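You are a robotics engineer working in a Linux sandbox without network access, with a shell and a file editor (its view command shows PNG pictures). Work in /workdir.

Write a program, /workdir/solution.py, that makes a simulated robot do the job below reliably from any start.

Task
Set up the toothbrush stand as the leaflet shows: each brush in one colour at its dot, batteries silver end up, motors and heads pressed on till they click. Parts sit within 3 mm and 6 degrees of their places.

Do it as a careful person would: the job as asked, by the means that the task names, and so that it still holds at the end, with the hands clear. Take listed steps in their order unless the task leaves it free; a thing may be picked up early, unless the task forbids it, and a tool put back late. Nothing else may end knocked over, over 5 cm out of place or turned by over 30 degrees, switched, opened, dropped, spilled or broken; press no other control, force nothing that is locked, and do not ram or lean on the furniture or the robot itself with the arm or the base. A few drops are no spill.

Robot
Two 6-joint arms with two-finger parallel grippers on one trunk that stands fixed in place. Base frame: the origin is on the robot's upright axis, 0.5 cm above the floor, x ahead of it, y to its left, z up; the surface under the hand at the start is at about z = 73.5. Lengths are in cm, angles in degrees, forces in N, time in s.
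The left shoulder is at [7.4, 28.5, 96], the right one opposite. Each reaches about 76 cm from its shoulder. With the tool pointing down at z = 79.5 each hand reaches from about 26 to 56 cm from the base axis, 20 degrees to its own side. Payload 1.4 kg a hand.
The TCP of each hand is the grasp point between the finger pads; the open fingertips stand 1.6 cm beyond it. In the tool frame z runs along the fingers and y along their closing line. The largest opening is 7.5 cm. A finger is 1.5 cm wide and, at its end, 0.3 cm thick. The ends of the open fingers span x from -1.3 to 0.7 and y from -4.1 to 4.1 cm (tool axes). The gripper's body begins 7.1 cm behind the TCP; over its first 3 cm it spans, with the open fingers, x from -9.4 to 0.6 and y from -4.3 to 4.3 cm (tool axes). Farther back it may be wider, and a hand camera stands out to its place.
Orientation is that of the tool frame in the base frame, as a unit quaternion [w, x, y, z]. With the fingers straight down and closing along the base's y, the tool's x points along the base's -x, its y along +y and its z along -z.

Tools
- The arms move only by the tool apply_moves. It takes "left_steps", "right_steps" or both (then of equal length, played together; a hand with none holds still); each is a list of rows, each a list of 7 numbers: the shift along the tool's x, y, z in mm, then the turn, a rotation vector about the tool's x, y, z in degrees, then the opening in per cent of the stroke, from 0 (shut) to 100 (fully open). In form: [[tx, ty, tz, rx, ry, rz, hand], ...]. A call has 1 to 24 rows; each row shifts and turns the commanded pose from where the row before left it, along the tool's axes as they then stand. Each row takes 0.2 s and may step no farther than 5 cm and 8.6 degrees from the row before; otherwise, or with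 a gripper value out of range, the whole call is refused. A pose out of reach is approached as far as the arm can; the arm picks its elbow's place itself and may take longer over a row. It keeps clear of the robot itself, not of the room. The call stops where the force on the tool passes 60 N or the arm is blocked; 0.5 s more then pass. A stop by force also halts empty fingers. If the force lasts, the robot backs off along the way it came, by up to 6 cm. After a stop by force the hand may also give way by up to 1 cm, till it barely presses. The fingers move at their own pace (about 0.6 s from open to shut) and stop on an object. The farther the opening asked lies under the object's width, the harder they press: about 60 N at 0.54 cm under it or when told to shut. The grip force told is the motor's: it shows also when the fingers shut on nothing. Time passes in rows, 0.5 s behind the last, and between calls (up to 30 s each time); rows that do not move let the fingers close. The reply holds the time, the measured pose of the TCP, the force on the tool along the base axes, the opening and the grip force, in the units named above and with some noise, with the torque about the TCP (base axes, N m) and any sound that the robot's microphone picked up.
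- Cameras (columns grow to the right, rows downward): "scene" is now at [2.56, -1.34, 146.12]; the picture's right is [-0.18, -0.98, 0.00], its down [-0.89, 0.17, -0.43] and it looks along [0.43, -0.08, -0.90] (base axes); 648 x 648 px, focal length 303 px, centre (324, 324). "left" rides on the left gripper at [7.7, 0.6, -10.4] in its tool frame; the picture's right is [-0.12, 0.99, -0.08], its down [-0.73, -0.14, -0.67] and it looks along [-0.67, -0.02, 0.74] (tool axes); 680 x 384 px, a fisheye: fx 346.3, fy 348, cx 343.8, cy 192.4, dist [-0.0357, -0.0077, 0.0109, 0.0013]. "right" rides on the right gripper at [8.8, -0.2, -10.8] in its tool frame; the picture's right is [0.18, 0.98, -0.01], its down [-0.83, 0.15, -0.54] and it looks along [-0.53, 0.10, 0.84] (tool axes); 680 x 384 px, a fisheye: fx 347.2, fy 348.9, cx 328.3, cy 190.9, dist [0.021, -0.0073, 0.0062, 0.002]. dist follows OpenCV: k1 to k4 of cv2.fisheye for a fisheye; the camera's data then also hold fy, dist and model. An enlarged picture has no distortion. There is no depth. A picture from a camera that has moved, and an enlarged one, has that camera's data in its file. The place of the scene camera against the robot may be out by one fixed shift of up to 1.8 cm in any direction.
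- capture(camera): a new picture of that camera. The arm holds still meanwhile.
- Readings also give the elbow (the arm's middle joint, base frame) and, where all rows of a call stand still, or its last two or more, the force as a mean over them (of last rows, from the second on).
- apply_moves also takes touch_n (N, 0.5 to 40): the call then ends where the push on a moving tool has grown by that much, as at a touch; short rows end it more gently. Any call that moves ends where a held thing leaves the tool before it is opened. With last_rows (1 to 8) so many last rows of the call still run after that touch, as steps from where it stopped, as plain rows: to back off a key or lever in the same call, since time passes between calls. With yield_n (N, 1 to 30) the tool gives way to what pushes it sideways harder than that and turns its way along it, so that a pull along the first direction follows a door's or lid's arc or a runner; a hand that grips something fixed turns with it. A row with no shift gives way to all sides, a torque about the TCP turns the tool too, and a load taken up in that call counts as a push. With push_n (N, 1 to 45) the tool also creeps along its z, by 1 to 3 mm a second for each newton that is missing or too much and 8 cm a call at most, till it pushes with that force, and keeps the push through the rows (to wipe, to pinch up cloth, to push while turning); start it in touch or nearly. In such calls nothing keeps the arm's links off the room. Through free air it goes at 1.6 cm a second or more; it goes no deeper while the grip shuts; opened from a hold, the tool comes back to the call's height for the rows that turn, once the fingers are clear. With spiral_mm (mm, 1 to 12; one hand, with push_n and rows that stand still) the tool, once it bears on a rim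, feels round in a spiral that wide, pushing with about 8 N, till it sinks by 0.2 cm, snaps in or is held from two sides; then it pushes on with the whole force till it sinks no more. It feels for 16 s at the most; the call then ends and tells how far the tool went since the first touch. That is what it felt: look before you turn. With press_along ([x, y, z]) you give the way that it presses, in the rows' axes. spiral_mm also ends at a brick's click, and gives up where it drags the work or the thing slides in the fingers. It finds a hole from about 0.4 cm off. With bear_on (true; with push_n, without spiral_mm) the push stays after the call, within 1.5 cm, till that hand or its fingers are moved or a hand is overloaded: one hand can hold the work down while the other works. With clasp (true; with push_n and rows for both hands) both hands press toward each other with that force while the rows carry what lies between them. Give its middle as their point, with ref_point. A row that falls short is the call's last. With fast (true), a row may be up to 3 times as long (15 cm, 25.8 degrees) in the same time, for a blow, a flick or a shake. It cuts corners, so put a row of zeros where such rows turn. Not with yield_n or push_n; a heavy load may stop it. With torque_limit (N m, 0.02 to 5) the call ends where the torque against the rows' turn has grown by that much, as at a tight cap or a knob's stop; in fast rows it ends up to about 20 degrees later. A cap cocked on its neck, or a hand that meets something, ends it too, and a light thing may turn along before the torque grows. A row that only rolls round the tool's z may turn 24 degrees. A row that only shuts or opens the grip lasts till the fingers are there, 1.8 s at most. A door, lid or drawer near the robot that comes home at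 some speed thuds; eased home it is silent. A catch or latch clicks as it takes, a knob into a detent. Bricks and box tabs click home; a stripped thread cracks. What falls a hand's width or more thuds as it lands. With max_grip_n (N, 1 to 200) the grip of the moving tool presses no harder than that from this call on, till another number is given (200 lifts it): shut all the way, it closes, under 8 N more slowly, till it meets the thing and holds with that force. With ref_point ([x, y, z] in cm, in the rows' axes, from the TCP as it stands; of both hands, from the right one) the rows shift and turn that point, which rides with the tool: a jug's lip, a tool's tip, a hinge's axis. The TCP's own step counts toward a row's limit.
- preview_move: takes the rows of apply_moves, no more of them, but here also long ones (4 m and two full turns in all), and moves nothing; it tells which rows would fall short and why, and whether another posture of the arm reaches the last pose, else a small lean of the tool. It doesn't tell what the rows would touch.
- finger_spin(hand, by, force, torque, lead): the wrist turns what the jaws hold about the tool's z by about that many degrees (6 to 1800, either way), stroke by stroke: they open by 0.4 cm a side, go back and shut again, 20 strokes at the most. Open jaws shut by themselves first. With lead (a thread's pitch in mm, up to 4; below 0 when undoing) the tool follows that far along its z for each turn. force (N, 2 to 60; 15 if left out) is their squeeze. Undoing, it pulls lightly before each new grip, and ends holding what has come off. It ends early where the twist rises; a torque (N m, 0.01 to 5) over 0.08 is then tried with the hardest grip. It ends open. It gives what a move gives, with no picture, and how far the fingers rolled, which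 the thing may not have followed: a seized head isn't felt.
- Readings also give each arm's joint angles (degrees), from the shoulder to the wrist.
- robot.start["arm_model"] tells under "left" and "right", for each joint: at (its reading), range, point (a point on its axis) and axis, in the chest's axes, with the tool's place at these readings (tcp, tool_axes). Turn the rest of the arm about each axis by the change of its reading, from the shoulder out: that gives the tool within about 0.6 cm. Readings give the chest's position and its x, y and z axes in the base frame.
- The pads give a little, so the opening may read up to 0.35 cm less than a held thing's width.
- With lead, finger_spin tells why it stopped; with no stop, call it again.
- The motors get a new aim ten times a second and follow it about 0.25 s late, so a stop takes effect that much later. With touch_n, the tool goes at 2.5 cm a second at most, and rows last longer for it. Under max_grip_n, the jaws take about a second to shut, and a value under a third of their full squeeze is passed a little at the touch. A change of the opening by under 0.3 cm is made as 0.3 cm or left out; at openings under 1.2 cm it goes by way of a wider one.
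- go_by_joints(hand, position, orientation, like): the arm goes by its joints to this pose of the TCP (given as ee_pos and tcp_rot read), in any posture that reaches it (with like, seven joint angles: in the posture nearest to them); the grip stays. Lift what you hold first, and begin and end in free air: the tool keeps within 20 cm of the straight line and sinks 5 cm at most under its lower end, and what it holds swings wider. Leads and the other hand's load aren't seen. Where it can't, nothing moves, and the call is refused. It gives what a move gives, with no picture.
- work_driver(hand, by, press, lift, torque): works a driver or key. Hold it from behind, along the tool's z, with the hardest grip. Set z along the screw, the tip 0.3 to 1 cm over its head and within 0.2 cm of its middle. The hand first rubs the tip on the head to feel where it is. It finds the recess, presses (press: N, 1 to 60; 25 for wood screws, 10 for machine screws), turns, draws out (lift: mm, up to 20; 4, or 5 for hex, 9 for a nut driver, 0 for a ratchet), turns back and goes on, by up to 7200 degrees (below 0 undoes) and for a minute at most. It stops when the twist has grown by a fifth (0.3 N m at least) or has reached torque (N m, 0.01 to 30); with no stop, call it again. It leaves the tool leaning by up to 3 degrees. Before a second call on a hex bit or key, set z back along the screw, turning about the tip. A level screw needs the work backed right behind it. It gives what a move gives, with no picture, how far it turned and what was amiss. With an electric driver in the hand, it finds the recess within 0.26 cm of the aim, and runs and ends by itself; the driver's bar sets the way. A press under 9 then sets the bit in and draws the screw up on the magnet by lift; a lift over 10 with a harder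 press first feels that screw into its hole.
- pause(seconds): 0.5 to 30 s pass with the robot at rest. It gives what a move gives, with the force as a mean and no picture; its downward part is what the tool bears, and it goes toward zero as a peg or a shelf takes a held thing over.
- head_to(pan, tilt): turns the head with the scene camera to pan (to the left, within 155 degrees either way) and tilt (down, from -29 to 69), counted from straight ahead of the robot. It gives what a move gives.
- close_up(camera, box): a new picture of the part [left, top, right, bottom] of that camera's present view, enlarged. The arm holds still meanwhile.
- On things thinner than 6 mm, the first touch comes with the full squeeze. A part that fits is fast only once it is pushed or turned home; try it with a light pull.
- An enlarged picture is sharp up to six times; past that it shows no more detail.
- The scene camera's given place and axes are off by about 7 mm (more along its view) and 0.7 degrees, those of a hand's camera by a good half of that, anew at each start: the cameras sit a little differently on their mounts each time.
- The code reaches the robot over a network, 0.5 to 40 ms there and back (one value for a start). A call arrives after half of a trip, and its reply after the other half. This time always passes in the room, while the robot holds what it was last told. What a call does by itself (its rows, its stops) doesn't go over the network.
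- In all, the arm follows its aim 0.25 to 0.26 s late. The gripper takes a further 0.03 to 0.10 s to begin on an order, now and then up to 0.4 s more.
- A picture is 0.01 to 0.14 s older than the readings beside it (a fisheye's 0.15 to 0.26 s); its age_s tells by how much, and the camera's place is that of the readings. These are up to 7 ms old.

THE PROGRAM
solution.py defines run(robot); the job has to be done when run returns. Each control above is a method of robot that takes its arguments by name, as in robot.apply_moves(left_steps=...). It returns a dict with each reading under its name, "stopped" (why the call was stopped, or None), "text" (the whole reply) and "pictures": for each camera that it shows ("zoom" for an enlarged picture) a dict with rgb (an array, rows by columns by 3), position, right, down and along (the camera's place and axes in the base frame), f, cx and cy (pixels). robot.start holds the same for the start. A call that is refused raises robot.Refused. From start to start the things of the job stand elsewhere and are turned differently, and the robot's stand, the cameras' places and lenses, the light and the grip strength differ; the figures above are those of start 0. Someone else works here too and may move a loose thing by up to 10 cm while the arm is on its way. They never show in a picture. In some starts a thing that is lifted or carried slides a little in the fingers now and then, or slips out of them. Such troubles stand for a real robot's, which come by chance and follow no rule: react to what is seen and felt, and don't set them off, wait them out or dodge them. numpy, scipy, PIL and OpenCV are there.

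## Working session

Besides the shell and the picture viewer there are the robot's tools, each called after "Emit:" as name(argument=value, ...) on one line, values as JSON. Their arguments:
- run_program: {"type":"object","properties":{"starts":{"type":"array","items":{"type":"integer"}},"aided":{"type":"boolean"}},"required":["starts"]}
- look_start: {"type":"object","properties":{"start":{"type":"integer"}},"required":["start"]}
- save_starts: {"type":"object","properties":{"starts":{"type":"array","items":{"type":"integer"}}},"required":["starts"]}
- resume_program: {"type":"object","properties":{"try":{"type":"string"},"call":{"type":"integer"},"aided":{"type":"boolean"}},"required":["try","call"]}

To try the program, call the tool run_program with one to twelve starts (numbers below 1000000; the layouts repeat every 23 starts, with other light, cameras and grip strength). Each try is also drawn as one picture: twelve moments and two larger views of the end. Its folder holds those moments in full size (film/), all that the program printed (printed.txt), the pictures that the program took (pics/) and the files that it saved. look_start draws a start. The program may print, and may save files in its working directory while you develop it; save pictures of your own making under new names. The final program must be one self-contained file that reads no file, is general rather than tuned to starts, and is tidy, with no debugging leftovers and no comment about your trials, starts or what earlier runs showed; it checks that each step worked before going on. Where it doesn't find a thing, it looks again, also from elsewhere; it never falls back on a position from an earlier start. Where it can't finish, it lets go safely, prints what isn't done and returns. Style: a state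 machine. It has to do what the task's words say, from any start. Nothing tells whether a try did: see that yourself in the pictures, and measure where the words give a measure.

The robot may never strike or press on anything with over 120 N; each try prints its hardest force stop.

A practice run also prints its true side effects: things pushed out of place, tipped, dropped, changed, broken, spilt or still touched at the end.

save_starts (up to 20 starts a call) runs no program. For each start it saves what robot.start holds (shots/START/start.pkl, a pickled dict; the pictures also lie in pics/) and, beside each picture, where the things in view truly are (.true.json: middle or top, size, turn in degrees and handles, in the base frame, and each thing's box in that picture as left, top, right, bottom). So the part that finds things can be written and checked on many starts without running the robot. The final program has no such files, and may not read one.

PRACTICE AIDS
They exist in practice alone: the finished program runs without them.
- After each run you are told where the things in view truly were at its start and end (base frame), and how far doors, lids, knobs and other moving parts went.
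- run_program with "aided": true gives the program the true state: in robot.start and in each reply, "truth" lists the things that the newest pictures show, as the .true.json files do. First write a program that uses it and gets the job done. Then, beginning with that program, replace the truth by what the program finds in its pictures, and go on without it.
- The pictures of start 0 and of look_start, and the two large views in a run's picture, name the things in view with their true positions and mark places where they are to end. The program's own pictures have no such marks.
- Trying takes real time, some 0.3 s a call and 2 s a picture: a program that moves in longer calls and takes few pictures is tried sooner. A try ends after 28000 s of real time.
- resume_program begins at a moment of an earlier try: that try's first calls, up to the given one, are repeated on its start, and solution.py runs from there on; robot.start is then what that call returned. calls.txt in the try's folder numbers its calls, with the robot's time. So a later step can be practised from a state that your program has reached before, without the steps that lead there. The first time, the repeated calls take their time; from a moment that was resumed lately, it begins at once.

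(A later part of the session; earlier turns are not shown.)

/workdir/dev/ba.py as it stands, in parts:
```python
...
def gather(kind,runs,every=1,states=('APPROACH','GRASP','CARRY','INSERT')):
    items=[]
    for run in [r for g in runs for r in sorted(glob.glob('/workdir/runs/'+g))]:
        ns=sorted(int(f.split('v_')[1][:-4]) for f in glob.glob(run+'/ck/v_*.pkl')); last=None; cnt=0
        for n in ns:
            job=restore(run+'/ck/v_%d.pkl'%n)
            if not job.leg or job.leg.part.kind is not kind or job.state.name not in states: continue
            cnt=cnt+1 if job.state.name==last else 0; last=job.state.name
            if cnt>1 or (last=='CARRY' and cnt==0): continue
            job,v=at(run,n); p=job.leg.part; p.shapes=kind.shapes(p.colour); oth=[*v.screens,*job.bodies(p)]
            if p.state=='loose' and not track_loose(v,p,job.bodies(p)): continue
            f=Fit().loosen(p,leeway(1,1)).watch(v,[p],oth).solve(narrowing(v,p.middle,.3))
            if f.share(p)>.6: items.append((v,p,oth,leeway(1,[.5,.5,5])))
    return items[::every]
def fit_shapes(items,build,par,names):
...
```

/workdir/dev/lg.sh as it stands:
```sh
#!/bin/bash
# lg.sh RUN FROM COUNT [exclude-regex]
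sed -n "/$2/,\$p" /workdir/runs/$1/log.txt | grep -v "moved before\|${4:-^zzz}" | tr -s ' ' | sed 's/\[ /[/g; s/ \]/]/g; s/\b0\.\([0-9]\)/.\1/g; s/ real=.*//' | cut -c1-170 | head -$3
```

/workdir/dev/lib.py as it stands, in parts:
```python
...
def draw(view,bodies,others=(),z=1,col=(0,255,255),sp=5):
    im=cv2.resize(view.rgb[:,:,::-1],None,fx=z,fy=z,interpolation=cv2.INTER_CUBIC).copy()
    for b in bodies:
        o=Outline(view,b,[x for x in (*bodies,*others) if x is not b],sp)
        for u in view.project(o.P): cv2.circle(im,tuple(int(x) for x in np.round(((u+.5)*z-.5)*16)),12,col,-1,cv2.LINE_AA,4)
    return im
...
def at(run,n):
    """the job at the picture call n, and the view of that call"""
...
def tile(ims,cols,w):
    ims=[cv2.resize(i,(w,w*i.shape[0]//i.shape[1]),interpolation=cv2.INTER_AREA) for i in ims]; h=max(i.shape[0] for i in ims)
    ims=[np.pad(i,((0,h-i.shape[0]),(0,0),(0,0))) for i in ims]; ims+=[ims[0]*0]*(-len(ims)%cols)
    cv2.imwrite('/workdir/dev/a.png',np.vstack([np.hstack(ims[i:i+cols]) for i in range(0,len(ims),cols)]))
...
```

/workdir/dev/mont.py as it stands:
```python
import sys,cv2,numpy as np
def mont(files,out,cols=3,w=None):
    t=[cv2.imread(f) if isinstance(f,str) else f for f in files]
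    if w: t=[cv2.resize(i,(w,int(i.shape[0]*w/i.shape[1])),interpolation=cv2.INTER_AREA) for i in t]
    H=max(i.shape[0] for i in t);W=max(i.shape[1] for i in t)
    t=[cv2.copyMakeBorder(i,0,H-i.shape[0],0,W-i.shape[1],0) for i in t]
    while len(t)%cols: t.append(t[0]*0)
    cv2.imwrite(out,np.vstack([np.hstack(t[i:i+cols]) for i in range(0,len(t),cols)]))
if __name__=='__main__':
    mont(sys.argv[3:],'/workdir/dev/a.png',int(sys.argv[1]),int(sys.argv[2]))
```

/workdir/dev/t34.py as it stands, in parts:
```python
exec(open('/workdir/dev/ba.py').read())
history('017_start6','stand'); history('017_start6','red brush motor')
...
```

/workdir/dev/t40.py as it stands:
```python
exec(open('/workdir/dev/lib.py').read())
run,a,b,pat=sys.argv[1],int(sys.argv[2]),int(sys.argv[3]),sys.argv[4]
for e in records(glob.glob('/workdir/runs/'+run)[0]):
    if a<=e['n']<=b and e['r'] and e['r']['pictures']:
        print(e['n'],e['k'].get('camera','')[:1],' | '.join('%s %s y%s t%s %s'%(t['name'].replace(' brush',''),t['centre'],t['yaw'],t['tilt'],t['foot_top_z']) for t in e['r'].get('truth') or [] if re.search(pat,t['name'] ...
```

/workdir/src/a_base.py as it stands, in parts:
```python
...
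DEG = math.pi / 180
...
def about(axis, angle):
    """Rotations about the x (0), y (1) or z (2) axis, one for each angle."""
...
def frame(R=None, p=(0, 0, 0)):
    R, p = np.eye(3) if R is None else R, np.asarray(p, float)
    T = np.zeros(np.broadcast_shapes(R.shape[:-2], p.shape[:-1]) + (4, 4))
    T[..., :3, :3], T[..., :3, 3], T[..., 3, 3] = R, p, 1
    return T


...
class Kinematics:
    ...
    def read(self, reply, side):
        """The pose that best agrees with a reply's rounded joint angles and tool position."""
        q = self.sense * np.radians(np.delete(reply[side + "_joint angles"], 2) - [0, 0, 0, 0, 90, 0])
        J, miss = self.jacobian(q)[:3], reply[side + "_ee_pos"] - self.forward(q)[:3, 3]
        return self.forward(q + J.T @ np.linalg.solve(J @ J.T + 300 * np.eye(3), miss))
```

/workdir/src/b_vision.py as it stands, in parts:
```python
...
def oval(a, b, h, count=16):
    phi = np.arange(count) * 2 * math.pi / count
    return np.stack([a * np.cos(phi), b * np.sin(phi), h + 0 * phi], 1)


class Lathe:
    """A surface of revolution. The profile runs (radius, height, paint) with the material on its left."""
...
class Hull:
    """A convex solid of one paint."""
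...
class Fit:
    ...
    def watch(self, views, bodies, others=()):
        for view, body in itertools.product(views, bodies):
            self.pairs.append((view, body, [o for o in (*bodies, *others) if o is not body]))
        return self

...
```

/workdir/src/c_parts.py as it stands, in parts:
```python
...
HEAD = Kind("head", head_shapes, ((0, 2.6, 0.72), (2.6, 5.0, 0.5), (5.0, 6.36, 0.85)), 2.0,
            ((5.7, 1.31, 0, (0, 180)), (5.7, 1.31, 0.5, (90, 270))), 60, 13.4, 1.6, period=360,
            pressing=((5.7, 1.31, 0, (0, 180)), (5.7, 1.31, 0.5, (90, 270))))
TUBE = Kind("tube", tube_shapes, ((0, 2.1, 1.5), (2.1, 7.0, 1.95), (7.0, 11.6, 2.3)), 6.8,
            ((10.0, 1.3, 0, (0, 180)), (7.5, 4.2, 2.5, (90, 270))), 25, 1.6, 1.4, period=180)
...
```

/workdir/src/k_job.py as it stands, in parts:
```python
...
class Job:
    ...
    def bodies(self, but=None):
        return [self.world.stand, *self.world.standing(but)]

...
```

View /workdir/dev/a.png

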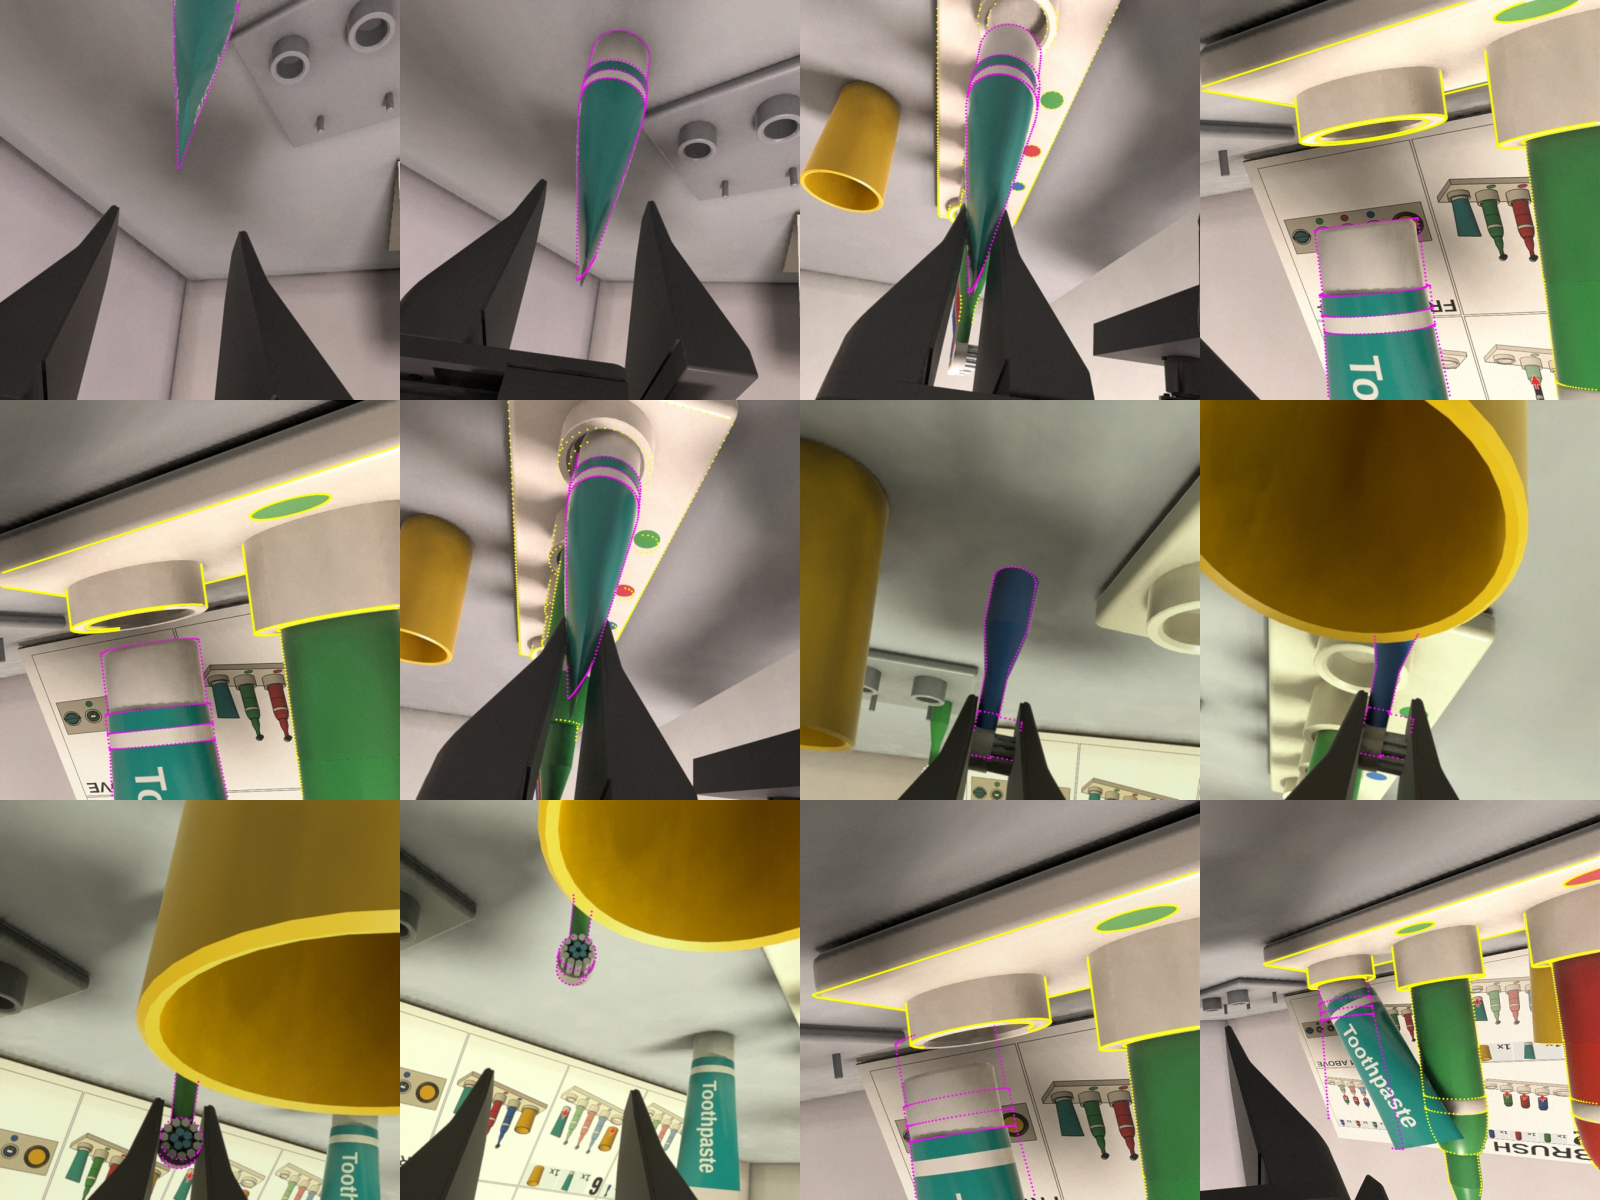

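```bash
cd /workdir && cat src/b_vision.py
```

```text
# ------------------------------------------------------------------ shapes

PAINT = {"table": (140, 140, 140), "red": (190, 40, 38), "green": (48, 135, 52), "blue": (42, 90, 180),
         "yellow": (205, 155, 28), "teal": (32, 145, 135), "white": (225, 225, 220),
         "silver": (185, 185, 185), "black": (42, 42, 42), "robot": (62, 62, 62), "grey": (125, 125, 128),
         "steel": (140, 140, 140)}
PAINT_ID = {name: i for i, name in enumerate(PAINT)}
LINEAR = ((np.arange(256) / 255) ** 2.2).astype(np.float32)


def tone(light):
    """Log colour, in which brightness and colour cast only add a constant."""
    return np.log(light + 0.004) / 2.2


PAINT_LOG = tone(LINEAR[np.array(list(PAINT.values()))])
PAINT_LIGHT = PAINT_LOG.mean(1)
PAINT_HUE = PAINT_LOG - PAINT_LIGHT[:, None]


def oval(a, b, h, count=16):
    phi = np.arange(count) * 2 * math.pi / count
    return np.stack([a * np.cos(phi), b * np.sin(phi), h + 0 * phi], 1)


class Lathe:
    """A surface of revolution. The profile runs (radius, height, paint) with the material on its left."""

    def __init__(self, profile, at=None):
        self.at = np.eye(4) if at is None else at
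        self.back = inv(self.at)
        self.pts = np.array([p[:2] for p in profile], float)
        self.paint = np.array([PAINT_ID[p[2]] for p in profile[:-1]])
        run = np.diff(self.pts, axis=0)
        self.length = np.linalg.norm(run, axis=1)
        self.run = run / self.length[:, None]
        self.normal = np.stack([self.run[:, 1], -self.run[:, 0]], 1)
        low, high = self.pts[:, 1].min(), self.pts[:, 1].max()
        self.middle = apply(self.at, [0, 0, (low + high) / 2])
        self.reach = math.hypot(self.pts[:, 0].max(), (high - low) / 2)
        self.lumps = [(apply(self.at, np.vstack([oval(a[0], *a), oval(b[0], *b)])), paint)
                      for a, b, paint in zip(self.pts, self.pts[1:], self.paint) if b[1] > a[1] + 0.2]

    def edges(self, eye, step):
        """Points and tangents on the lines that an eye would see as edges, hidden or not."""
        e = apply(self.back, eye)
        rho, toward = math.hypot(e[0], e[1]), math.atan2(e[1], e[0])
        points, tangents = [np.zeros((0, 3))], [np.zeros((0, 3))]
        last = len(self.paint) - 1
        for i, (r, h) in enumerate(self.pts):
            if r < 1e-3:
                continue
            count = max(8, 4 * round(math.pi * r / step / 2))
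            phi = toward + (np.arange(count) + 0.5) * 2 * math.pi / count
            a, b = max(i - 1, 0), min(i, last)
            fa, fb = (n[0] * (rho * np.cos(phi - toward) - r) + n[1] * (e[2] - h) > 0
                      for n in self.normal[[a, b]])
            sharp = self.paint[a] != self.paint[b] or self.normal[a] @ self.run[b] < -0.8 or last == 0
            phi = phi[(fa | fb) if sharp else (fa != fb)]
            points.append(np.stack([r * np.cos(phi), r * np.sin(phi), h + 0 * phi], 1))
            tangents.append(np.stack([-np.sin(phi), np.cos(phi), 0 * phi], 1))
        for (r, h), n, run, length in zip(self.pts, self.normal, self.run, self.length):
            count = round(length / step)
            if abs(n[0]) * rho < 1e-3 or count == 0:
                continue
            c = (r - n[1] * (e[2] - h) / n[0]) / rho
            if abs(c) < 0.98 and n[0] > 0:
                t = (np.arange(count)[:, None] + 0.5) * length / count
                for phi in (toward + math.acos(c), toward - math.acos(c)):
                    way = run[0] * heading(phi) + run[1] * UP
                    points.append(r * heading(phi) + h * UP + t * way)
                    tangents.append(np.tile(way, (count, 1)))
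        return apply(self.at, np.vstack(points)), np.vstack(tangents) @ self.at[:3, :3].T

    def cast(self, eye, rays):
        """Distance, paint and surface normal where each ray first meets the surface."""
        e, d = apply(self.back, eye), rays @ self.at[:3, :3]
        nr, nh = self.normal.T
        r0, h0 = self.pts[:-1].T
        k = nr * r0 + nh * (h0 - e[2])
        dd, ed, dz = (d[:, :2] ** 2).sum(1)[:, None], (d[:, :2] @ e[:2])[:, None], d[:, 2:]
        ee = e[:2] @ e[:2]
        a = nr * nr * dd - (nh * dz) ** 2
        b = nr * nr * ed + k * nh * dz
        disc = b * b - a * (nr * nr * ee - k * k)
        root = np.sqrt(np.maximum(disc, 0))
        a = np.where(np.abs(a) < 1e-12, 1e-12, a)
        best = np.full(a.shape, np.inf)
        for t in ((-b - root) / a, (-b + root) / a):
            dr = np.sqrt(np.maximum(ee + t * (2 * ed + t * dd), 0)) - r0
            dh = e[2] + t * dz - h0
            along = dr * self.run[:, 0] + dh * self.run[:, 1]
            ok = (t > 0) & (along >= 0) & (along <= self.length) & (np.abs(dr * nr + dh * nh) < 1e-4)
            best = np.where(ok & (t < best), t, best)
        which = best.argmin(1)
        t = best[np.arange(len(d)), which]
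        out = unit(e[:2] + np.where(np.isfinite(t), t, 0)[:, None] * d[:, :2])
        return t, self.paint[which], np.c_[out * nr[which, None], nh[which]] @ self.at[:3, :3].T


class Hull:
    """A convex solid of one paint."""

    def __init__(self, points, paint, creases=False):
        self.pts = np.array(points, float)
        hull = ConvexHull(self.pts)
        self.planes, self.paint = hull.equations, PAINT_ID[paint]
        pairs = [(f, g, *np.delete(hull.simplices[f], k)) for f in range(len(self.planes))
                 for k, g in enumerate(hull.neighbors[f]) if f < g]
        self.pairs = np.array(pairs)
        bend = (self.planes[self.pairs[:, 0], :3] * self.planes[self.pairs[:, 1], :3]).sum(1)
        self.sharp = (bend < 0.6) & creases
        self.middle = (self.pts.min(0) + self.pts.max(0)) / 2
        self.reach = np.linalg.norm(self.pts - self.middle, axis=1).max()
        self.lumps = [(self.pts, self.paint)]

    def edges(self, eye, step):
        front = self.planes[:, :3] @ eye + self.planes[:, 3] > 0
        fa, fb = front[self.pairs[:, 0]], front[self.pairs[:, 1]]
        points, tangents = [np.zeros((0, 3))], [np.zeros((0, 3))]
        for i, j in self.pairs[(fa != fb) | (fa & self.sharp), 2:]:
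            run = self.pts[j] - self.pts[i]
            count = round(norm(run) / step + 0.2)
            points.append(self.pts[i] + (np.arange(count)[:, None] + 0.5) / max(count, 1) * run)
            tangents.append(np.tile(unit(run), (count, 1)))
        return np.vstack(points), np.vstack(tangents)

    def cast(self, eye, rays):
        slope = rays @ self.planes[:, :3].T
        slope = np.where(np.abs(slope) < 1e-12, 1e-12, slope)
        t = -(self.planes[:, :3] @ eye + self.planes[:, 3]) / slope
        enter = np.where(slope < 0, t, -np.inf)
        which = enter.argmax(1)
        near, far = enter.max(1), np.where(slope > 0, t, np.inf).min(1)
        return (np.where((near < far) & (near > 0), near, np.inf), np.full(len(rays), self.paint),
                self.planes[which, :3])


class Body:
    """Shapes at a pose, at some scale."""

    def __init__(self, shapes, pose, scale=1.0):
        self.shapes, self.pose, self.scale = shapes, pose, scale

    def point(self, local):
        return apply(self.pose, np.asarray(local, float) * self.scale)

    def local(self, P):
        return apply(inv(self.pose), P) / self.scale

    def edges(self, eye, step):
        found = [s.edges(self.local(eye), step / self.scale) for s in self.shapes]
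        return self.point(np.vstack([f[0] for f in found])), np.vstack([f[1] for f in found]) @ self.pose[:3, :3].T


def cast(bodies, eye, rays):
    """For each ray: distance, paint, upward part of the normal and index of the body that it meets."""
    depth = np.full(len(rays), np.inf)
    paint, level, owner = np.zeros(len(rays), int), np.ones(len(rays)), np.full(len(rays), -1)
    for k, body in enumerate(bodies):
        e, d = body.local(eye), rays @ body.pose[:3, :3]
        for shape in body.shapes:
            m = shape.middle - e
            near = np.flatnonzero(m @ m - np.maximum(d @ m, 0) ** 2 < shape.reach ** 2)
            if len(near):
                t, p, n = shape.cast(e, d[near])
                first = t * body.scale < depth[near]
                i = near[first]
                depth[i], paint[i], owner[i] = t[first] * body.scale, p[first], k
                level[i] = n[first] @ body.pose[2, :3]
    return depth, paint, level, owner


# ---------------------------------------------------------------- pictures

def camera_pose(picture):
    u, _, vt = np.linalg.svd(np.array([picture["right"], picture["down"], picture["along"]]).T)
    return frame(u @ vt, picture["position"])


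class View:
    """A picture with its lens and the best known pose of its camera."""

    def __init__(self, picture, pose=None):
        self.rgb = picture["rgb"]
        self.size = np.array(self.rgb.shape[1::-1])
        self.f = np.array([picture["f"], picture.get("fy", picture["f"])], float)
        self.centre = np.array([picture["cx"], picture["cy"]]) - 0.5
        self.dist = picture.get("dist") if picture.get("model") == "fisheye" else None
        self.pose = camera_pose(picture) if pose is None else pose
        self.levels, self.glimpses, self.robot = {}, {}, []
        self.paints = self.open = self.dark = None

    @property
    def eye(self):
        return self.pose[:3, 3]

    @property
    def screens(self):
        """The bodies of the robot that stood in the picture."""
        return self.robot

    def bent(self, theta):
        k, t = self.dist, theta * theta
        return theta * (1 + t * (k[0] + t * (k[1] + t * (k[2] + t * k[3]))))

    def project(self, P):
        c = (np.asarray(P, float) - self.eye) @ self.pose[:3, :3]
        if self.dist is None:
            return c[..., :2] / np.maximum(c[..., 2:], 1e-3) * self.f + self.centre
        r = np.maximum(np.linalg.norm(c[..., :2], axis=-1, keepdims=True), 1e-9)
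        return c[..., :2] / r * self.bent(np.arctan2(r, c[..., 2:])) * self.f + self.centre

    def rays(self, uv):
        m = (np.asarray(uv, float) - self.centre) / self.f
        if self.dist is None:
            return unit(np.concatenate([m, np.ones_like(m[..., :1])], -1)) @ self.pose[:3, :3].T
        r = np.maximum(np.linalg.norm(m, axis=-1, keepdims=True), 1e-9)
        table = np.linspace(0, 1.4, 400)
        theta = np.interp(r, self.bent(table), table)
        return np.concatenate([m / r * np.sin(theta), np.cos(theta)], -1) @ self.pose[:3, :3].T

    def on_level(self, uv, z):
        d = self.rays(uv)
        return self.eye + d * (z - self.eye[2]) / np.minimum(d[..., 2:], -1e-3)

    def inside(self, uv, margin=0):
        return ((uv >= margin) & (uv <= self.size - 1 - margin)).all(-1)

    def pixel_size(self, P):
        """The length that one pixel covers at the point P."""
        side = unit(np.cross(P - self.eye, self.pose[:3, 1]))
        return 0.01 / max(norm(self.project(P + 0.01 * side) - self.project(P)), 1e-6)

    def level(self, k):
        """The smoothed picture in linear light at 1/k of its size."""
        if k not in self.levels:
            image = LINEAR[self.rgb]
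            if k > 1:
                h, w = image.shape[0] // k, image.shape[1] // k
                image = cv2.resize(image[:h * k, :w * k], (w, h), interpolation=cv2.INTER_AREA)
            self.levels[k] = cv2.GaussianBlur(image, (0, 0), 0.8 if k == 1 else 0.6)
        return self.levels[k]

    def sample(self, uv, k=1):
        at = ((uv + 0.5) / k - 0.5).astype(np.float32)
        flat = at.reshape(len(at), -1, 2)
        got = cv2.remap(self.level(k), flat, None, cv2.INTER_LINEAR, borderMode=cv2.BORDER_REPLICATE)
        return got.reshape(*uv.shape[:-1], 3)


class Outline:
    """The edges of one body that a view should show, each with the step in colour expected across it."""

    def __init__(self, view, body, others=(), spacing=6.0, side=1.5, clear=5.0):
        self.view, self.body = view, body
        pixel = view.pixel_size(body.point(body.shapes[0].middle))
        P, T = body.edges(view.eye, spacing * pixel)
        index = np.flatnonzero(view.inside(view.project(P), 3))
        P, T = P[index], T[index]
        uv = view.project(P)
        t = unit(view.project(P + 0.01 * T) - uv)
        n = np.stack([-t[:, 1], t[:, 0]], 1)
        steps = np.array([side, -side, clear, -clear])[:, None, None]
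        rays = np.vstack([unit(P - view.eye), view.rays(uv + steps * n).reshape(-1, 3)])
        depth, paint, level, owner = (a.reshape(5, -1) for a in cast([body, *view.screens, *others], view.eye, rays))
        away = np.linalg.norm(P - view.eye, axis=1)
        seen = (depth[0] > away - 0.06) & ~((owner[1:] > 0) & (depth[1:] < away - 0.15)).any(0)
        seen &= (owner[1:3] == 0).any(0)
        hue = PAINT_HUE[paint[1]] - PAINT_HUE[paint[2]]
        shade = PAINT_LIGHT[paint] + 0.3 * np.maximum(level, 0)
        light = shade[1] - shade[2] + 0.1 * np.clip(np.minimum(depth[2], 1e3) - np.minimum(depth[1], 1e3), -1, 1)
        size = np.linalg.norm(hue, axis=1)
        tinted = size > 0.3
        seen &= tinted | (np.abs(light) > 0.04) | (paint[1] != paint[2])
        probe = np.where(tinted[:, None], hue / np.maximum(size, 0.3)[:, None] ** 2, np.sign(light)[:, None] / 3)
        self.index, self.P, self.normal = index[seen], P[seen], n[seen]
        self.tinted, self.probe = tinted[seen], probe[seen].astype(np.float32)
        self.either = np.where(tinted | (np.abs(light) > 0.5), 0.0, np.where(paint[1] == paint[2], 0.25, 0.7))[seen]
        self.knee = np.where(tinted, 0.3, np.clip(0.2 * np.abs(light), 0.04, 0.2))[seen]
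        self.paints = paint[1:3, seen].T

    def likeness(self, step):
        """How much steps in log colour, of shape (edges, n, 3), look like the expected ones; 1 is a fair likeness."""
        g = np.einsum("ijk,ik->ij", step, self.probe)
        return np.maximum(g, -self.either[:, None] * g) / self.knee[:, None]

    def scores(self, uv, k):
        """The edges' mean strength, 0 to 1, for each of many placements; uv has the shape (edges, placements, 2)."""
        across = 1.2 * k * self.normal[:, None]
        g = self.likeness(tone(self.view.sample(uv + across, k)) - tone(self.view.sample(uv - across, k)))
        return (g * g / (1 + g * g) * self.view.inside(uv)).mean(0)

    def match(self, k, reach):
        """The offsets along each normal to the three likeliest edges within reach pixels, and their strengths.
        Gloss washes a part's colour out toward its rim, so a sharp step of any colour counts for something."""
        count = math.ceil(reach / k * 2) + 10
        offsets = np.arange(-count, count + 1) * k / 2
        line = self.view.project(self.P)[:, None] + offsets[:, None] * self.normal[:, None]
        along = self.normal[:, None, ::-1] * [1.5 * k, -1.5 * k]
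        rgb = sum(self.view.sample(line + s * along, k) for s in (-1, 0, 1)) / 3
        steps, rises = (a[:, 4:] - a[:, :-4] for a in (tone(rgb), rgb))
        step, sizes = steps[:, 6:-6], np.linalg.norm(steps, axis=2) + 1e-6
        size = sizes[:, 6:-6]
        sharp = 1 - sum(np.clip((step * s).sum(2) / size ** 2, 0, 1) for s in (steps[:, :-12], steps[:, 12:])) / 2
        grain = 0.02 + 2 * np.percentile(sizes, 15)
        g = np.maximum(self.likeness(step) * np.minimum(1.3 * sharp, 1), 1.2 * np.tanh((sharp * size / grain) ** 2 / 2))
        power = g * g / (1 + g * g) * (size >= sizes[:, 5:-7]) * (size > sizes[:, 7:-5])
        rows, best = np.arange(len(g))[:, None], np.argsort(-power * np.exp(-0.5 * (offsets[8:-8] / reach) ** 2))[:, :3]
        slope = np.einsum("ijlk,ijk->ijl", rises[rows[..., None], best[..., None] + np.arange(3, 10)], rises[rows, best + 6])
        top = slope[..., 1:-1].argmax(2)
        a, b, c = (slope[rows, range(3), top + i] for i in range(3))
        fine = np.clip((c - a) / np.maximum(2 * (2 * b - a - c), 1e-9), -1, 1)
        return offsets[best + 8] + (top - 2 + fine) * k / 2, power[rows, best]

    def gradient(self):
        """Pixels along each normal for a shift of the edge's point."""
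        base = self.view.project(self.P)
        return np.stack([((self.view.project(self.P + 0.01 * e) - base) * self.normal).sum(1) / 0.01
                         for e in np.eye(3)], 1)


# ----------------------------------------------------------------- fitting

def leeway(shift, turn, axes=None):
    """The information matrix of a pose known to within shift (cm) and turn (degrees) along some axes."""
    sigma = np.r_[np.broadcast_to(shift, 3), np.broadcast_to(turn, 3) * DEG]
    A = np.kron(np.eye(2), np.eye(3) if axes is None else axes)
    return A @ np.diag(sigma ** -2.0) @ A.T


def best_shift(outlines, reach, k):
    """The shift in pixels, within reach, that lays the outlines best on their picture, and its score."""
    ticks = np.arange(-round(reach / k), round(reach / k) + 1) * float(k)
    grid = np.stack(np.meshgrid(ticks, ticks), -1).reshape(-1, 2)
    outlines = [o for o in outlines if len(o.P)]
    if not outlines:
        return np.zeros(2), 0.0
    score = sum(len(o.P) * o.scores(o.view.project(o.P)[:, None] + grid, k) for o in outlines)
    score /= sum(len(o.P) for o in outlines)
    best = (score * (1 - 0.15 * (grid ** 2).sum(1) / reach ** 2)).argmax()
    return grid[best], float(score[best])


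def aim_view(view, bodies, others, reach, k):
    """Turns the view's camera so that the bodies fall on their edges; reach is in pixels."""
    outlines = [Outline(view, b, [o for o in (*bodies, *others) if o is not b], 2.5 * k, 0.8 * k) for b in bodies]
    shift, score = best_shift(outlines, reach, k)
    if score > 0:
        uv = view.project(np.vstack([o.P for o in outlines])).mean(0)
        view.pose = frame(turn_onto(view.rays(uv + shift), view.rays(uv)) @ view.pose[:3, :3], view.eye)
    return score


def narrowing(view, point, reach, count=4):
    """Stages (coarseness, reach in pixels) for a fit that starts up to reach (cm) off at a point."""
    pixel = view.pixel_size(point)
    last = 2.0 if pixel > 0.03 else 3.0
    return [(1 if r < 5 else 2, r) for r in np.geomspace(max(reach / pixel, last + 1), last, count)]


class Fit:
    """Lays bodies on their edges in some views, by moving the bodies and cameras that are set free."""

    def __init__(self):
        self.free, self.pairs = [], []
        self.support, self.cover = {}, None

    def loosen(self, item, information, prior=None):
        self.free.append((item, item.pose.copy() if prior is None else prior, information))
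        return self

    def watch(self, views, bodies, others=()):
        for view, body in itertools.product(views, bodies):
            self.pairs.append((view, body, [o for o in (*bodies, *others) if o is not body]))
        return self

    def solve(self, stages=((4, 12), (2, 6), (2, 4), (1, 3), (1, 2))):
        slot = {id(item): 6 * i for i, (item, _, _) in enumerate(self.free)}
        for k, reach in stages:
            rows, offsets, powers, spans = [np.zeros((0, 6 * len(self.free)))], [np.zeros((0, 3))], [np.zeros((0, 3))], []
            for view, body, others in self.pairs:
                outline = Outline(view, body, others, spacing=3.0 + 1.5 * k, side=0.7 + 0.6 * k)
                spans.append((body, len(outline.P)))
                if not len(outline.P):
                    continue
                offset, power = outline.match(k, reach)
                g = outline.gradient()
                J = np.zeros((len(g), 6 * len(self.free)))
                for item, sign in ((body, 1), (view, -1)):
                    if id(item) in slot:
                        J[:, slot[id(item)]:][:, :6] = sign * np.c_[g, np.cross(outline.P - item.pose[:3, 3], g)]
                rows.append(J)
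                offsets.append(offset)
                powers.append(power)
            J, offsets, powers = np.vstack(rows), np.vstack(offsets), np.vstack(powers)
            prior = block_diag(*[info for _, _, info in self.free])
            pull = prior @ np.concatenate([difference(at, item.pose) for item, at, _ in self.free])
            x = np.zeros(len(pull))
            for width in np.geomspace(0.7 * reach, 0.5 * k, 6):
                near = (1 + ((offsets - (J @ x)[:, None]) / width) ** 2) ** -1.5
                pick = range(len(J)), (near * powers ** 2).argmax(1)
                offset, power, w = offsets[pick], powers[pick], (near * powers)[pick] / k ** 2
                H = (J.T * w) @ J + prior
                x = np.linalg.solve(H, (J.T * w) @ offset + pull)
            for item, _, _ in self.free:
                item.pose = nudged(item.pose, x[slot[id(item)]:][:6])
        self.cover = np.linalg.inv(H)
        good = (np.abs(offset - J @ x) < 0.55 * reach) & (power > 0.3)
        self.support, start = {}, 0
        for body, count in spans:
            self.support[id(body)] = self.support.get(id(body), 0) + np.array([good[start:start + count].sum(), count])
            start += count
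        return self

    def share(self, body):
        """The share of the body's expected edges that the pictures bear out."""
        good, count = self.support[id(body)]
        return good / max(count, 15)

    def spread(self, item):
        i = 6 * [id(f[0]) for f in self.free].index(id(item))
        return self.cover[i:i + 6, i:i + 6]
```

```bash
cd /workdir && cat > dev/raw.py <<'E'
exec(open('/workdir/dev/lib.py').read())
ims=[]
for a in sys.argv[3:]:
    run,ns=a.split(':')
    for n in ns.split(','): ims.append(at(run,int(n))[1].rgb[::-1,::-1,::-1])
tile(ims,int(sys.argv[1]),int(sys.argv[2]))
E
grep -n "^.87[4-8]" runs/019_start6/log.txt | grep "stand\|base"; dev/lg.sh 019_start0 "leg tube" 600 | grep "leg \|loose tube\|check\|TROUBLE" | head -30; python3 dev/raw.py 3 520 019_start6:866,853,909 019_start14:638,513 019_start10:569
```

```text
1112:[874] stand right 389 409 [-0.04  0.59 -0.53 -0.03 -0.03  0.21]
1114:[875] stand left 1961 3007 [-0.01  0.07 -0.26 -0.07 -0.7  -0.19]
1120:[877] stand right 364 470 [-0.    0.47 -0.78  0.01  0.15  0.1 ]
1122:[878] stand left 1767 2772 [ 0.01  0.01 -0.   -0.03  0.01 -0.05]
[1117] leg tube right cost 1.26 g 10.00 .70 4 [29.04 -16.92 75.22]
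[1121] loose tube .71 .92 [.03 .36 -.26 .67 -.53 .2]
[1125] loose tube .61 .83 [-.07 .09 .41 .3 -.21 -.41]
[1128] loose tube .57 .86 [.11 -.03 .11 .1 -.3 .45]
[1131] loose tube .58 .87 [-.08 .1 -.01 .2 -.03 -.44]
[1140] leg tube right cost 1.46 g -2.95 .70 4 [29.04 -16.92 75.22]
[1336] TROUBLE the tube doesn't go in
[1338] leg tube right cost .26 g -6.48 .70 None [28. -36. 73.63]
[1346] loose tube .50 .83 [-1.37 .78 -.32 -.1 -.68 -1.35]
[1346] leg tube right cost 3.35 g 10.00 .70 4 [29.04 -16.92 75.22]
[1350] loose tube .56 .94 [.39 -.19 .04 .08 -.51 -3.01]
[1353] loose tube .59 .91 [-.03 -.02 .35 -.08 -.32 -.44]
[1356] loose tube .58 .91 [.02 -.06 .06 -.04 -.24 .2]
[1365] leg tube right cost 3.76 g -2.16 .70 4 [29.04 -16.92 75.22]
[1556] TROUBLE the tube doesn't go in
[1558] leg tube right cost .26 g -5.32 .70 None [28. -36. 73.63]
[1567] loose tube .68 .45 [-1.41 -2.26 -.33 -.19 .05 33.22]
[1567] TROUBLE the tube isn't where it was
[1578] leg beaker right cost 2.21 g -10.00 .30 3 [40.17 3.63 75.22]
[1613] check beaker .80 [.05 -.02 .35 .58 .87 -.1] False
[1613] leg tube right cost 17.93 g 80.00 1.10 None [35.36 -24.17 75.12]
[1618] loose tube .89 .82 [.22 .34 .3 1.1 1.86 -1.21]
[1621] loose tube .89 .89 [.13 .03 .01 .05 -.08 .32]
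```

View /workdir/dev/a.png

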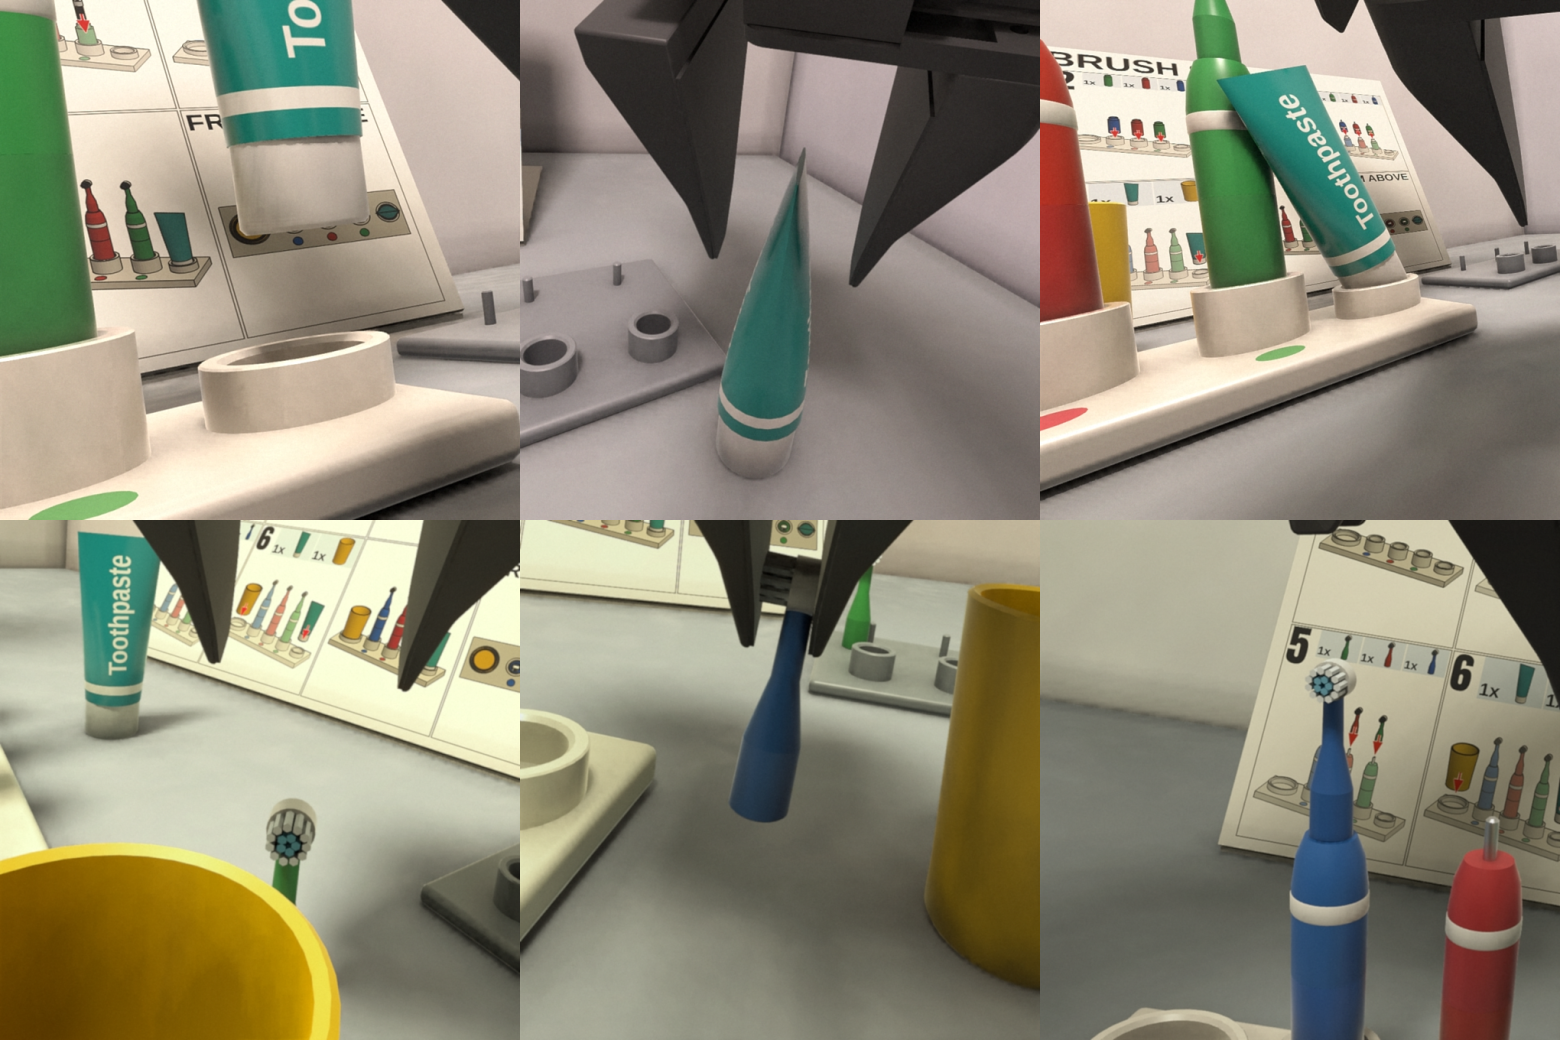

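```bash
cd /workdir && dev/lg.sh 019_start0 "leg tube" 60 "poise \|stand \|base \|creep" | sed -n 9,40p; python3 dev/t40.py 019_start0 1117 1175 'tube' | awk '{k=$5$6$7$8$9$10; if(k!=p)print; p=k}'; cd runs/019_start0/ov; ls | sort -n | awk -F. '$1>1130 && $1<1160' | tr '\n' ' '; cd /workdir;  python3 dev/raw.py 3 520 019_start6:875,903 019_start0:1139,1140,1621,1346
```

```text
[1131] loose tube .58 .87 [-.08 .1 -.01 .2 -.03 -.44]
[1131] grasp miss [-.01 .01 -.16] gap 4.49
[1133] closed .80 1.29 42.30
[1134] == CARRY tube t=1423
[1138] watch 2 1.00 .67 42.00
[1139] held tube .56 [-1.85 .14 2.79 -.5 -11.92 -.34]
[1140] watched .12 [-.07 -0. -.01 -1.64 .68 -.78]
[1140] == CHOOSE tube t=1432
[1140] leg tube right cost 1.46 g -2.95 .70 4 [29.04 -16.92 75.22]
[1140] == CARRY tube t=1432
[1145] watch 2 1.00 .68 42.00
[1146] held tube .62 [.06 .02 -.12 -.36 -2.08 .59]
[1147] watched .12 [-.31 .1 -.61 .11 1.03 1.13]
[1147] == ALIGN tube t=1444
[1153] held tube .63 [-.03 0. -.08 .02 -.38 -.2]
[1154] watched .22 [-.66 .08 -.55 1.08 1.25 .12]
[1154] poised [-.13 .06] .88 tilt [-1.78 -1.43]
[1159] held tube .60 [-0. -.03 -.03 .03 -.27 .08]
[1160] watched .18 [-.69 .02 -.71 -2.39 -.6 -.05]
[1160] poised [-.04 -.15] .93 tilt [-2.37 -1.3]
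[1165] held tube .62 [-0. .04 .03 -.04 .08 -.35]
[1166] watched .17 [-.75 -.01 -.54 -.71 .17 -.16]
[1166] poised [-.03 .11] .89 tilt [-2.25 -1.52]
[1169] held tube .59 [-0. -.03 -.03 .04 -.12 .1]
[1170] watched .19 [-.79 -0. -.71 -2.23 -.53 -.24]
[1170] poised [.03 -.08] .97 tilt [-2.55 -1.24]
[1170] == INSERT tube t=1469
[1171] dipped [.47 .32 .9]
[1172] dipped [.22 .31 1.]
[1173] held tube .64 [.02 -.02 -.01 .16 -.07 -.23]
[1174] watched .23 [-.49 .3 -.78 1.9 1.6 .19]
[1174] seen at [.19 .26 1.12]
1117 l teal toothpaste tube [43.9, -16.6, 79.3] y63.0 t0 [73.5, 85.0]
1136 r teal toothpaste tube [29.1, -17.1, 85.0] y60.0 t2 [79.1, 90.9]
1143 r teal toothpaste tube [29.1, -17.1, 87.9] y61.0 t13 [81.7, 94.0]
1153 r teal toothpaste tube [29.5, -16.8, 85.7] y60.0 t13 [79.5, 91.8]
1159 r teal toothpaste tube [29.6, -16.9, 85.7] y60.0 t14 [79.6, 91.9]
1165 r teal toothpaste tube [29.6, -16.7, 85.7] y60.0 t13 [79.5, 91.8]
1169 r teal toothpaste tube [29.6, -16.9, 85.7] y60.0 t13 [79.5, 91.9]
1170 l teal toothpaste tube [29.7, -16.9, 85.7] y60.0 t13 [79.5, 91.9]
1173 r teal toothpaste tube [29.5, -16.7, 85.9] y61.0 t16 [79.7, 92.1]
1174 l teal toothpaste tube [29.5, -16.7, 85.9] y61.0 t15 [79.7, 92.0]
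1131.jpg 1136.jpg 1138.jpg 1139.jpg 1140.jpg 1143.jpg 1145.jpg 1146.jpg 1147.jpg 1153.jpg 1154.jpg 1159.jpg 
```

View /workdir/dev/a.png

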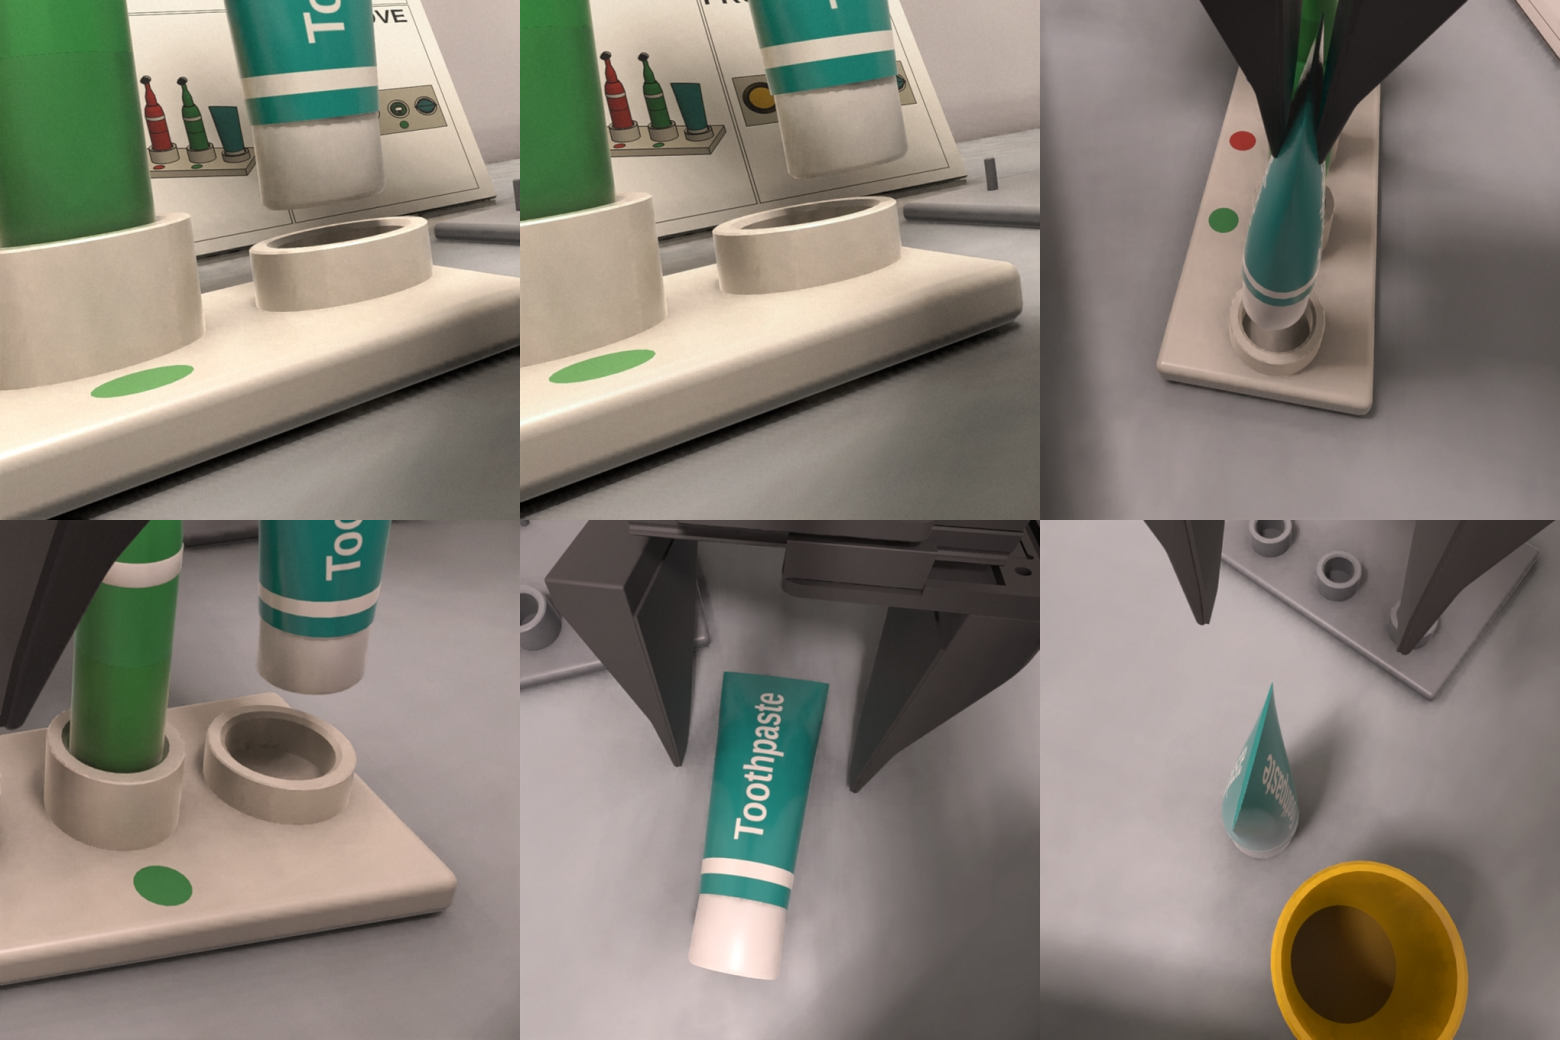

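```bash
cd /workdir && python3 - <<'E'
s=open('dev/ba.py').read()
s=s.replace("oth=[*v.screens,*job.bodies(p)]","oth=job.bodies(p)").replace(".watch(v,[p],oth)",".watch([v],[p],oth)")
s=s.replace("if cnt>1 or (last=='CARRY' and cnt==0): continue","if cnt>2 or (last=='CARRY' and cnt<2): continue")
open('dev/ba.py','w').write(s)
E
cat > dev/t41.py <<'E'
exec(open('/workdir/dev/ba.py').read())
if sys.argv[1]=='tube':
    items=gather(TUBE,['019_*'],states=('APPROACH','GRASP'))
    def build(p,c):
        return [Hull(np.vstack([oval(p['a0'],p['b0'],p['h3'],24),oval(p['a1'],p['b1'],6,24),oval(p['a2'],p['b2'],9,24),oval(p['a3'],p['b3'],11.6,24)]),c),
          Lathe([(0,0,'white'),(p['rc']-.12,0,'white'),(p['rc'],.15,'white'),(p['rd'],p['h1'],c),(p['r1'],p['h1'],c),(p['r2'],p['h2'],'white'),(p['r3'],p['h3'],c),(1.3,p['h3']+.1,c)])]
    par=dict(a0=1.66,b0=1.55,a1=1.92,b1=1.25,a2=2.15,b2=.7,a3=2.33,b3=.08,rc=1.5,rd=1.5,h1=2.09,r1=1.58,h2=2.73,r2=1.59,h3=3.25,r3=1.6)
    for i in range(2): fit_shapes(items,build,par,[k for k in par])
    tile([draw(v,[p],o,1) for v,p,o,_ in items[::max(1,len(items)//8)]][:8],4,400)
else:
    items=gather(HEAD,['019_start10','019_start0'],every=2,states=('APPROACH','GRASP','INSERT','CHECK'))
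    def build(p,c):
        return [Lathe([(0,0,c),(p['r0'],0,c),(p['r1'],p['h1'],c),(p['r2'],p['h2'],c),(p['r3'],5.15,c)]),
            Lathe([(0,-p['y0'],'white'),(p['rd'],-p['y0'],'white'),(p['rd'],p['y1'],'white'),(p['rb'],p['y1'],'white'),(p['rb'],p['y2'],'white'),(0,p['y2'],'white')],frame(about(0,90*DEG),[0,0,p['hd']]))]
    par=dict(r0=.72,r1=.71,h1=1.8,r2=.355,h2=3.4,r3=.32,y0=.3,rd=.655,y1=.3,rb=.585,y2=.99,hd=5.7)
    for i in range(2): fit_shapes(items,build,par,[k for k in par if k!='hd'])
E
(python3 dev/t41.py tube > /tmp/a.txt 2>&1 &  python3 dev/t41.py head > /tmp/b.txt 2>&1; wait); cat /tmp/a.txt /tmp/b.txt
```

```text
Traceback (most recent call last):
  File "/workdir/dev/t41.py", line 8, in <module>
    for i in range(2): fit_shapes(items,build,par,[k for k in par])
                       ~~~~~~~~~~^^^^^^^^^^^^^^^^^^^^^^^^^^^^^^^^^^
  File "<string>", line 34, in fit_shapes
ValueError: need at least one array to concatenate
21 med res 0.24 r0=0.727(0.002) r1=0.712(0.002) h1=1.791(0.012) r2=0.357(0.002) h2=3.384(0.013) r3=0.327(0.003) y0=0.301(0.002) rd=0.655(0.002) y1=0.301(0.003) rb=0.580(0.002) y2=0.993(0.003)
21 med res 0.23 r0=0.729(0.002) r1=0.712(0.002) h1=1.790(0.012) r2=0.356(0.002) h2=3.383(0.013) r3=0.328(0.003) y0=0.302(0.002) rd=0.655(0.002) y1=0.299(0.003) rb=0.579(0.002) y2=0.991(0.003)
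```

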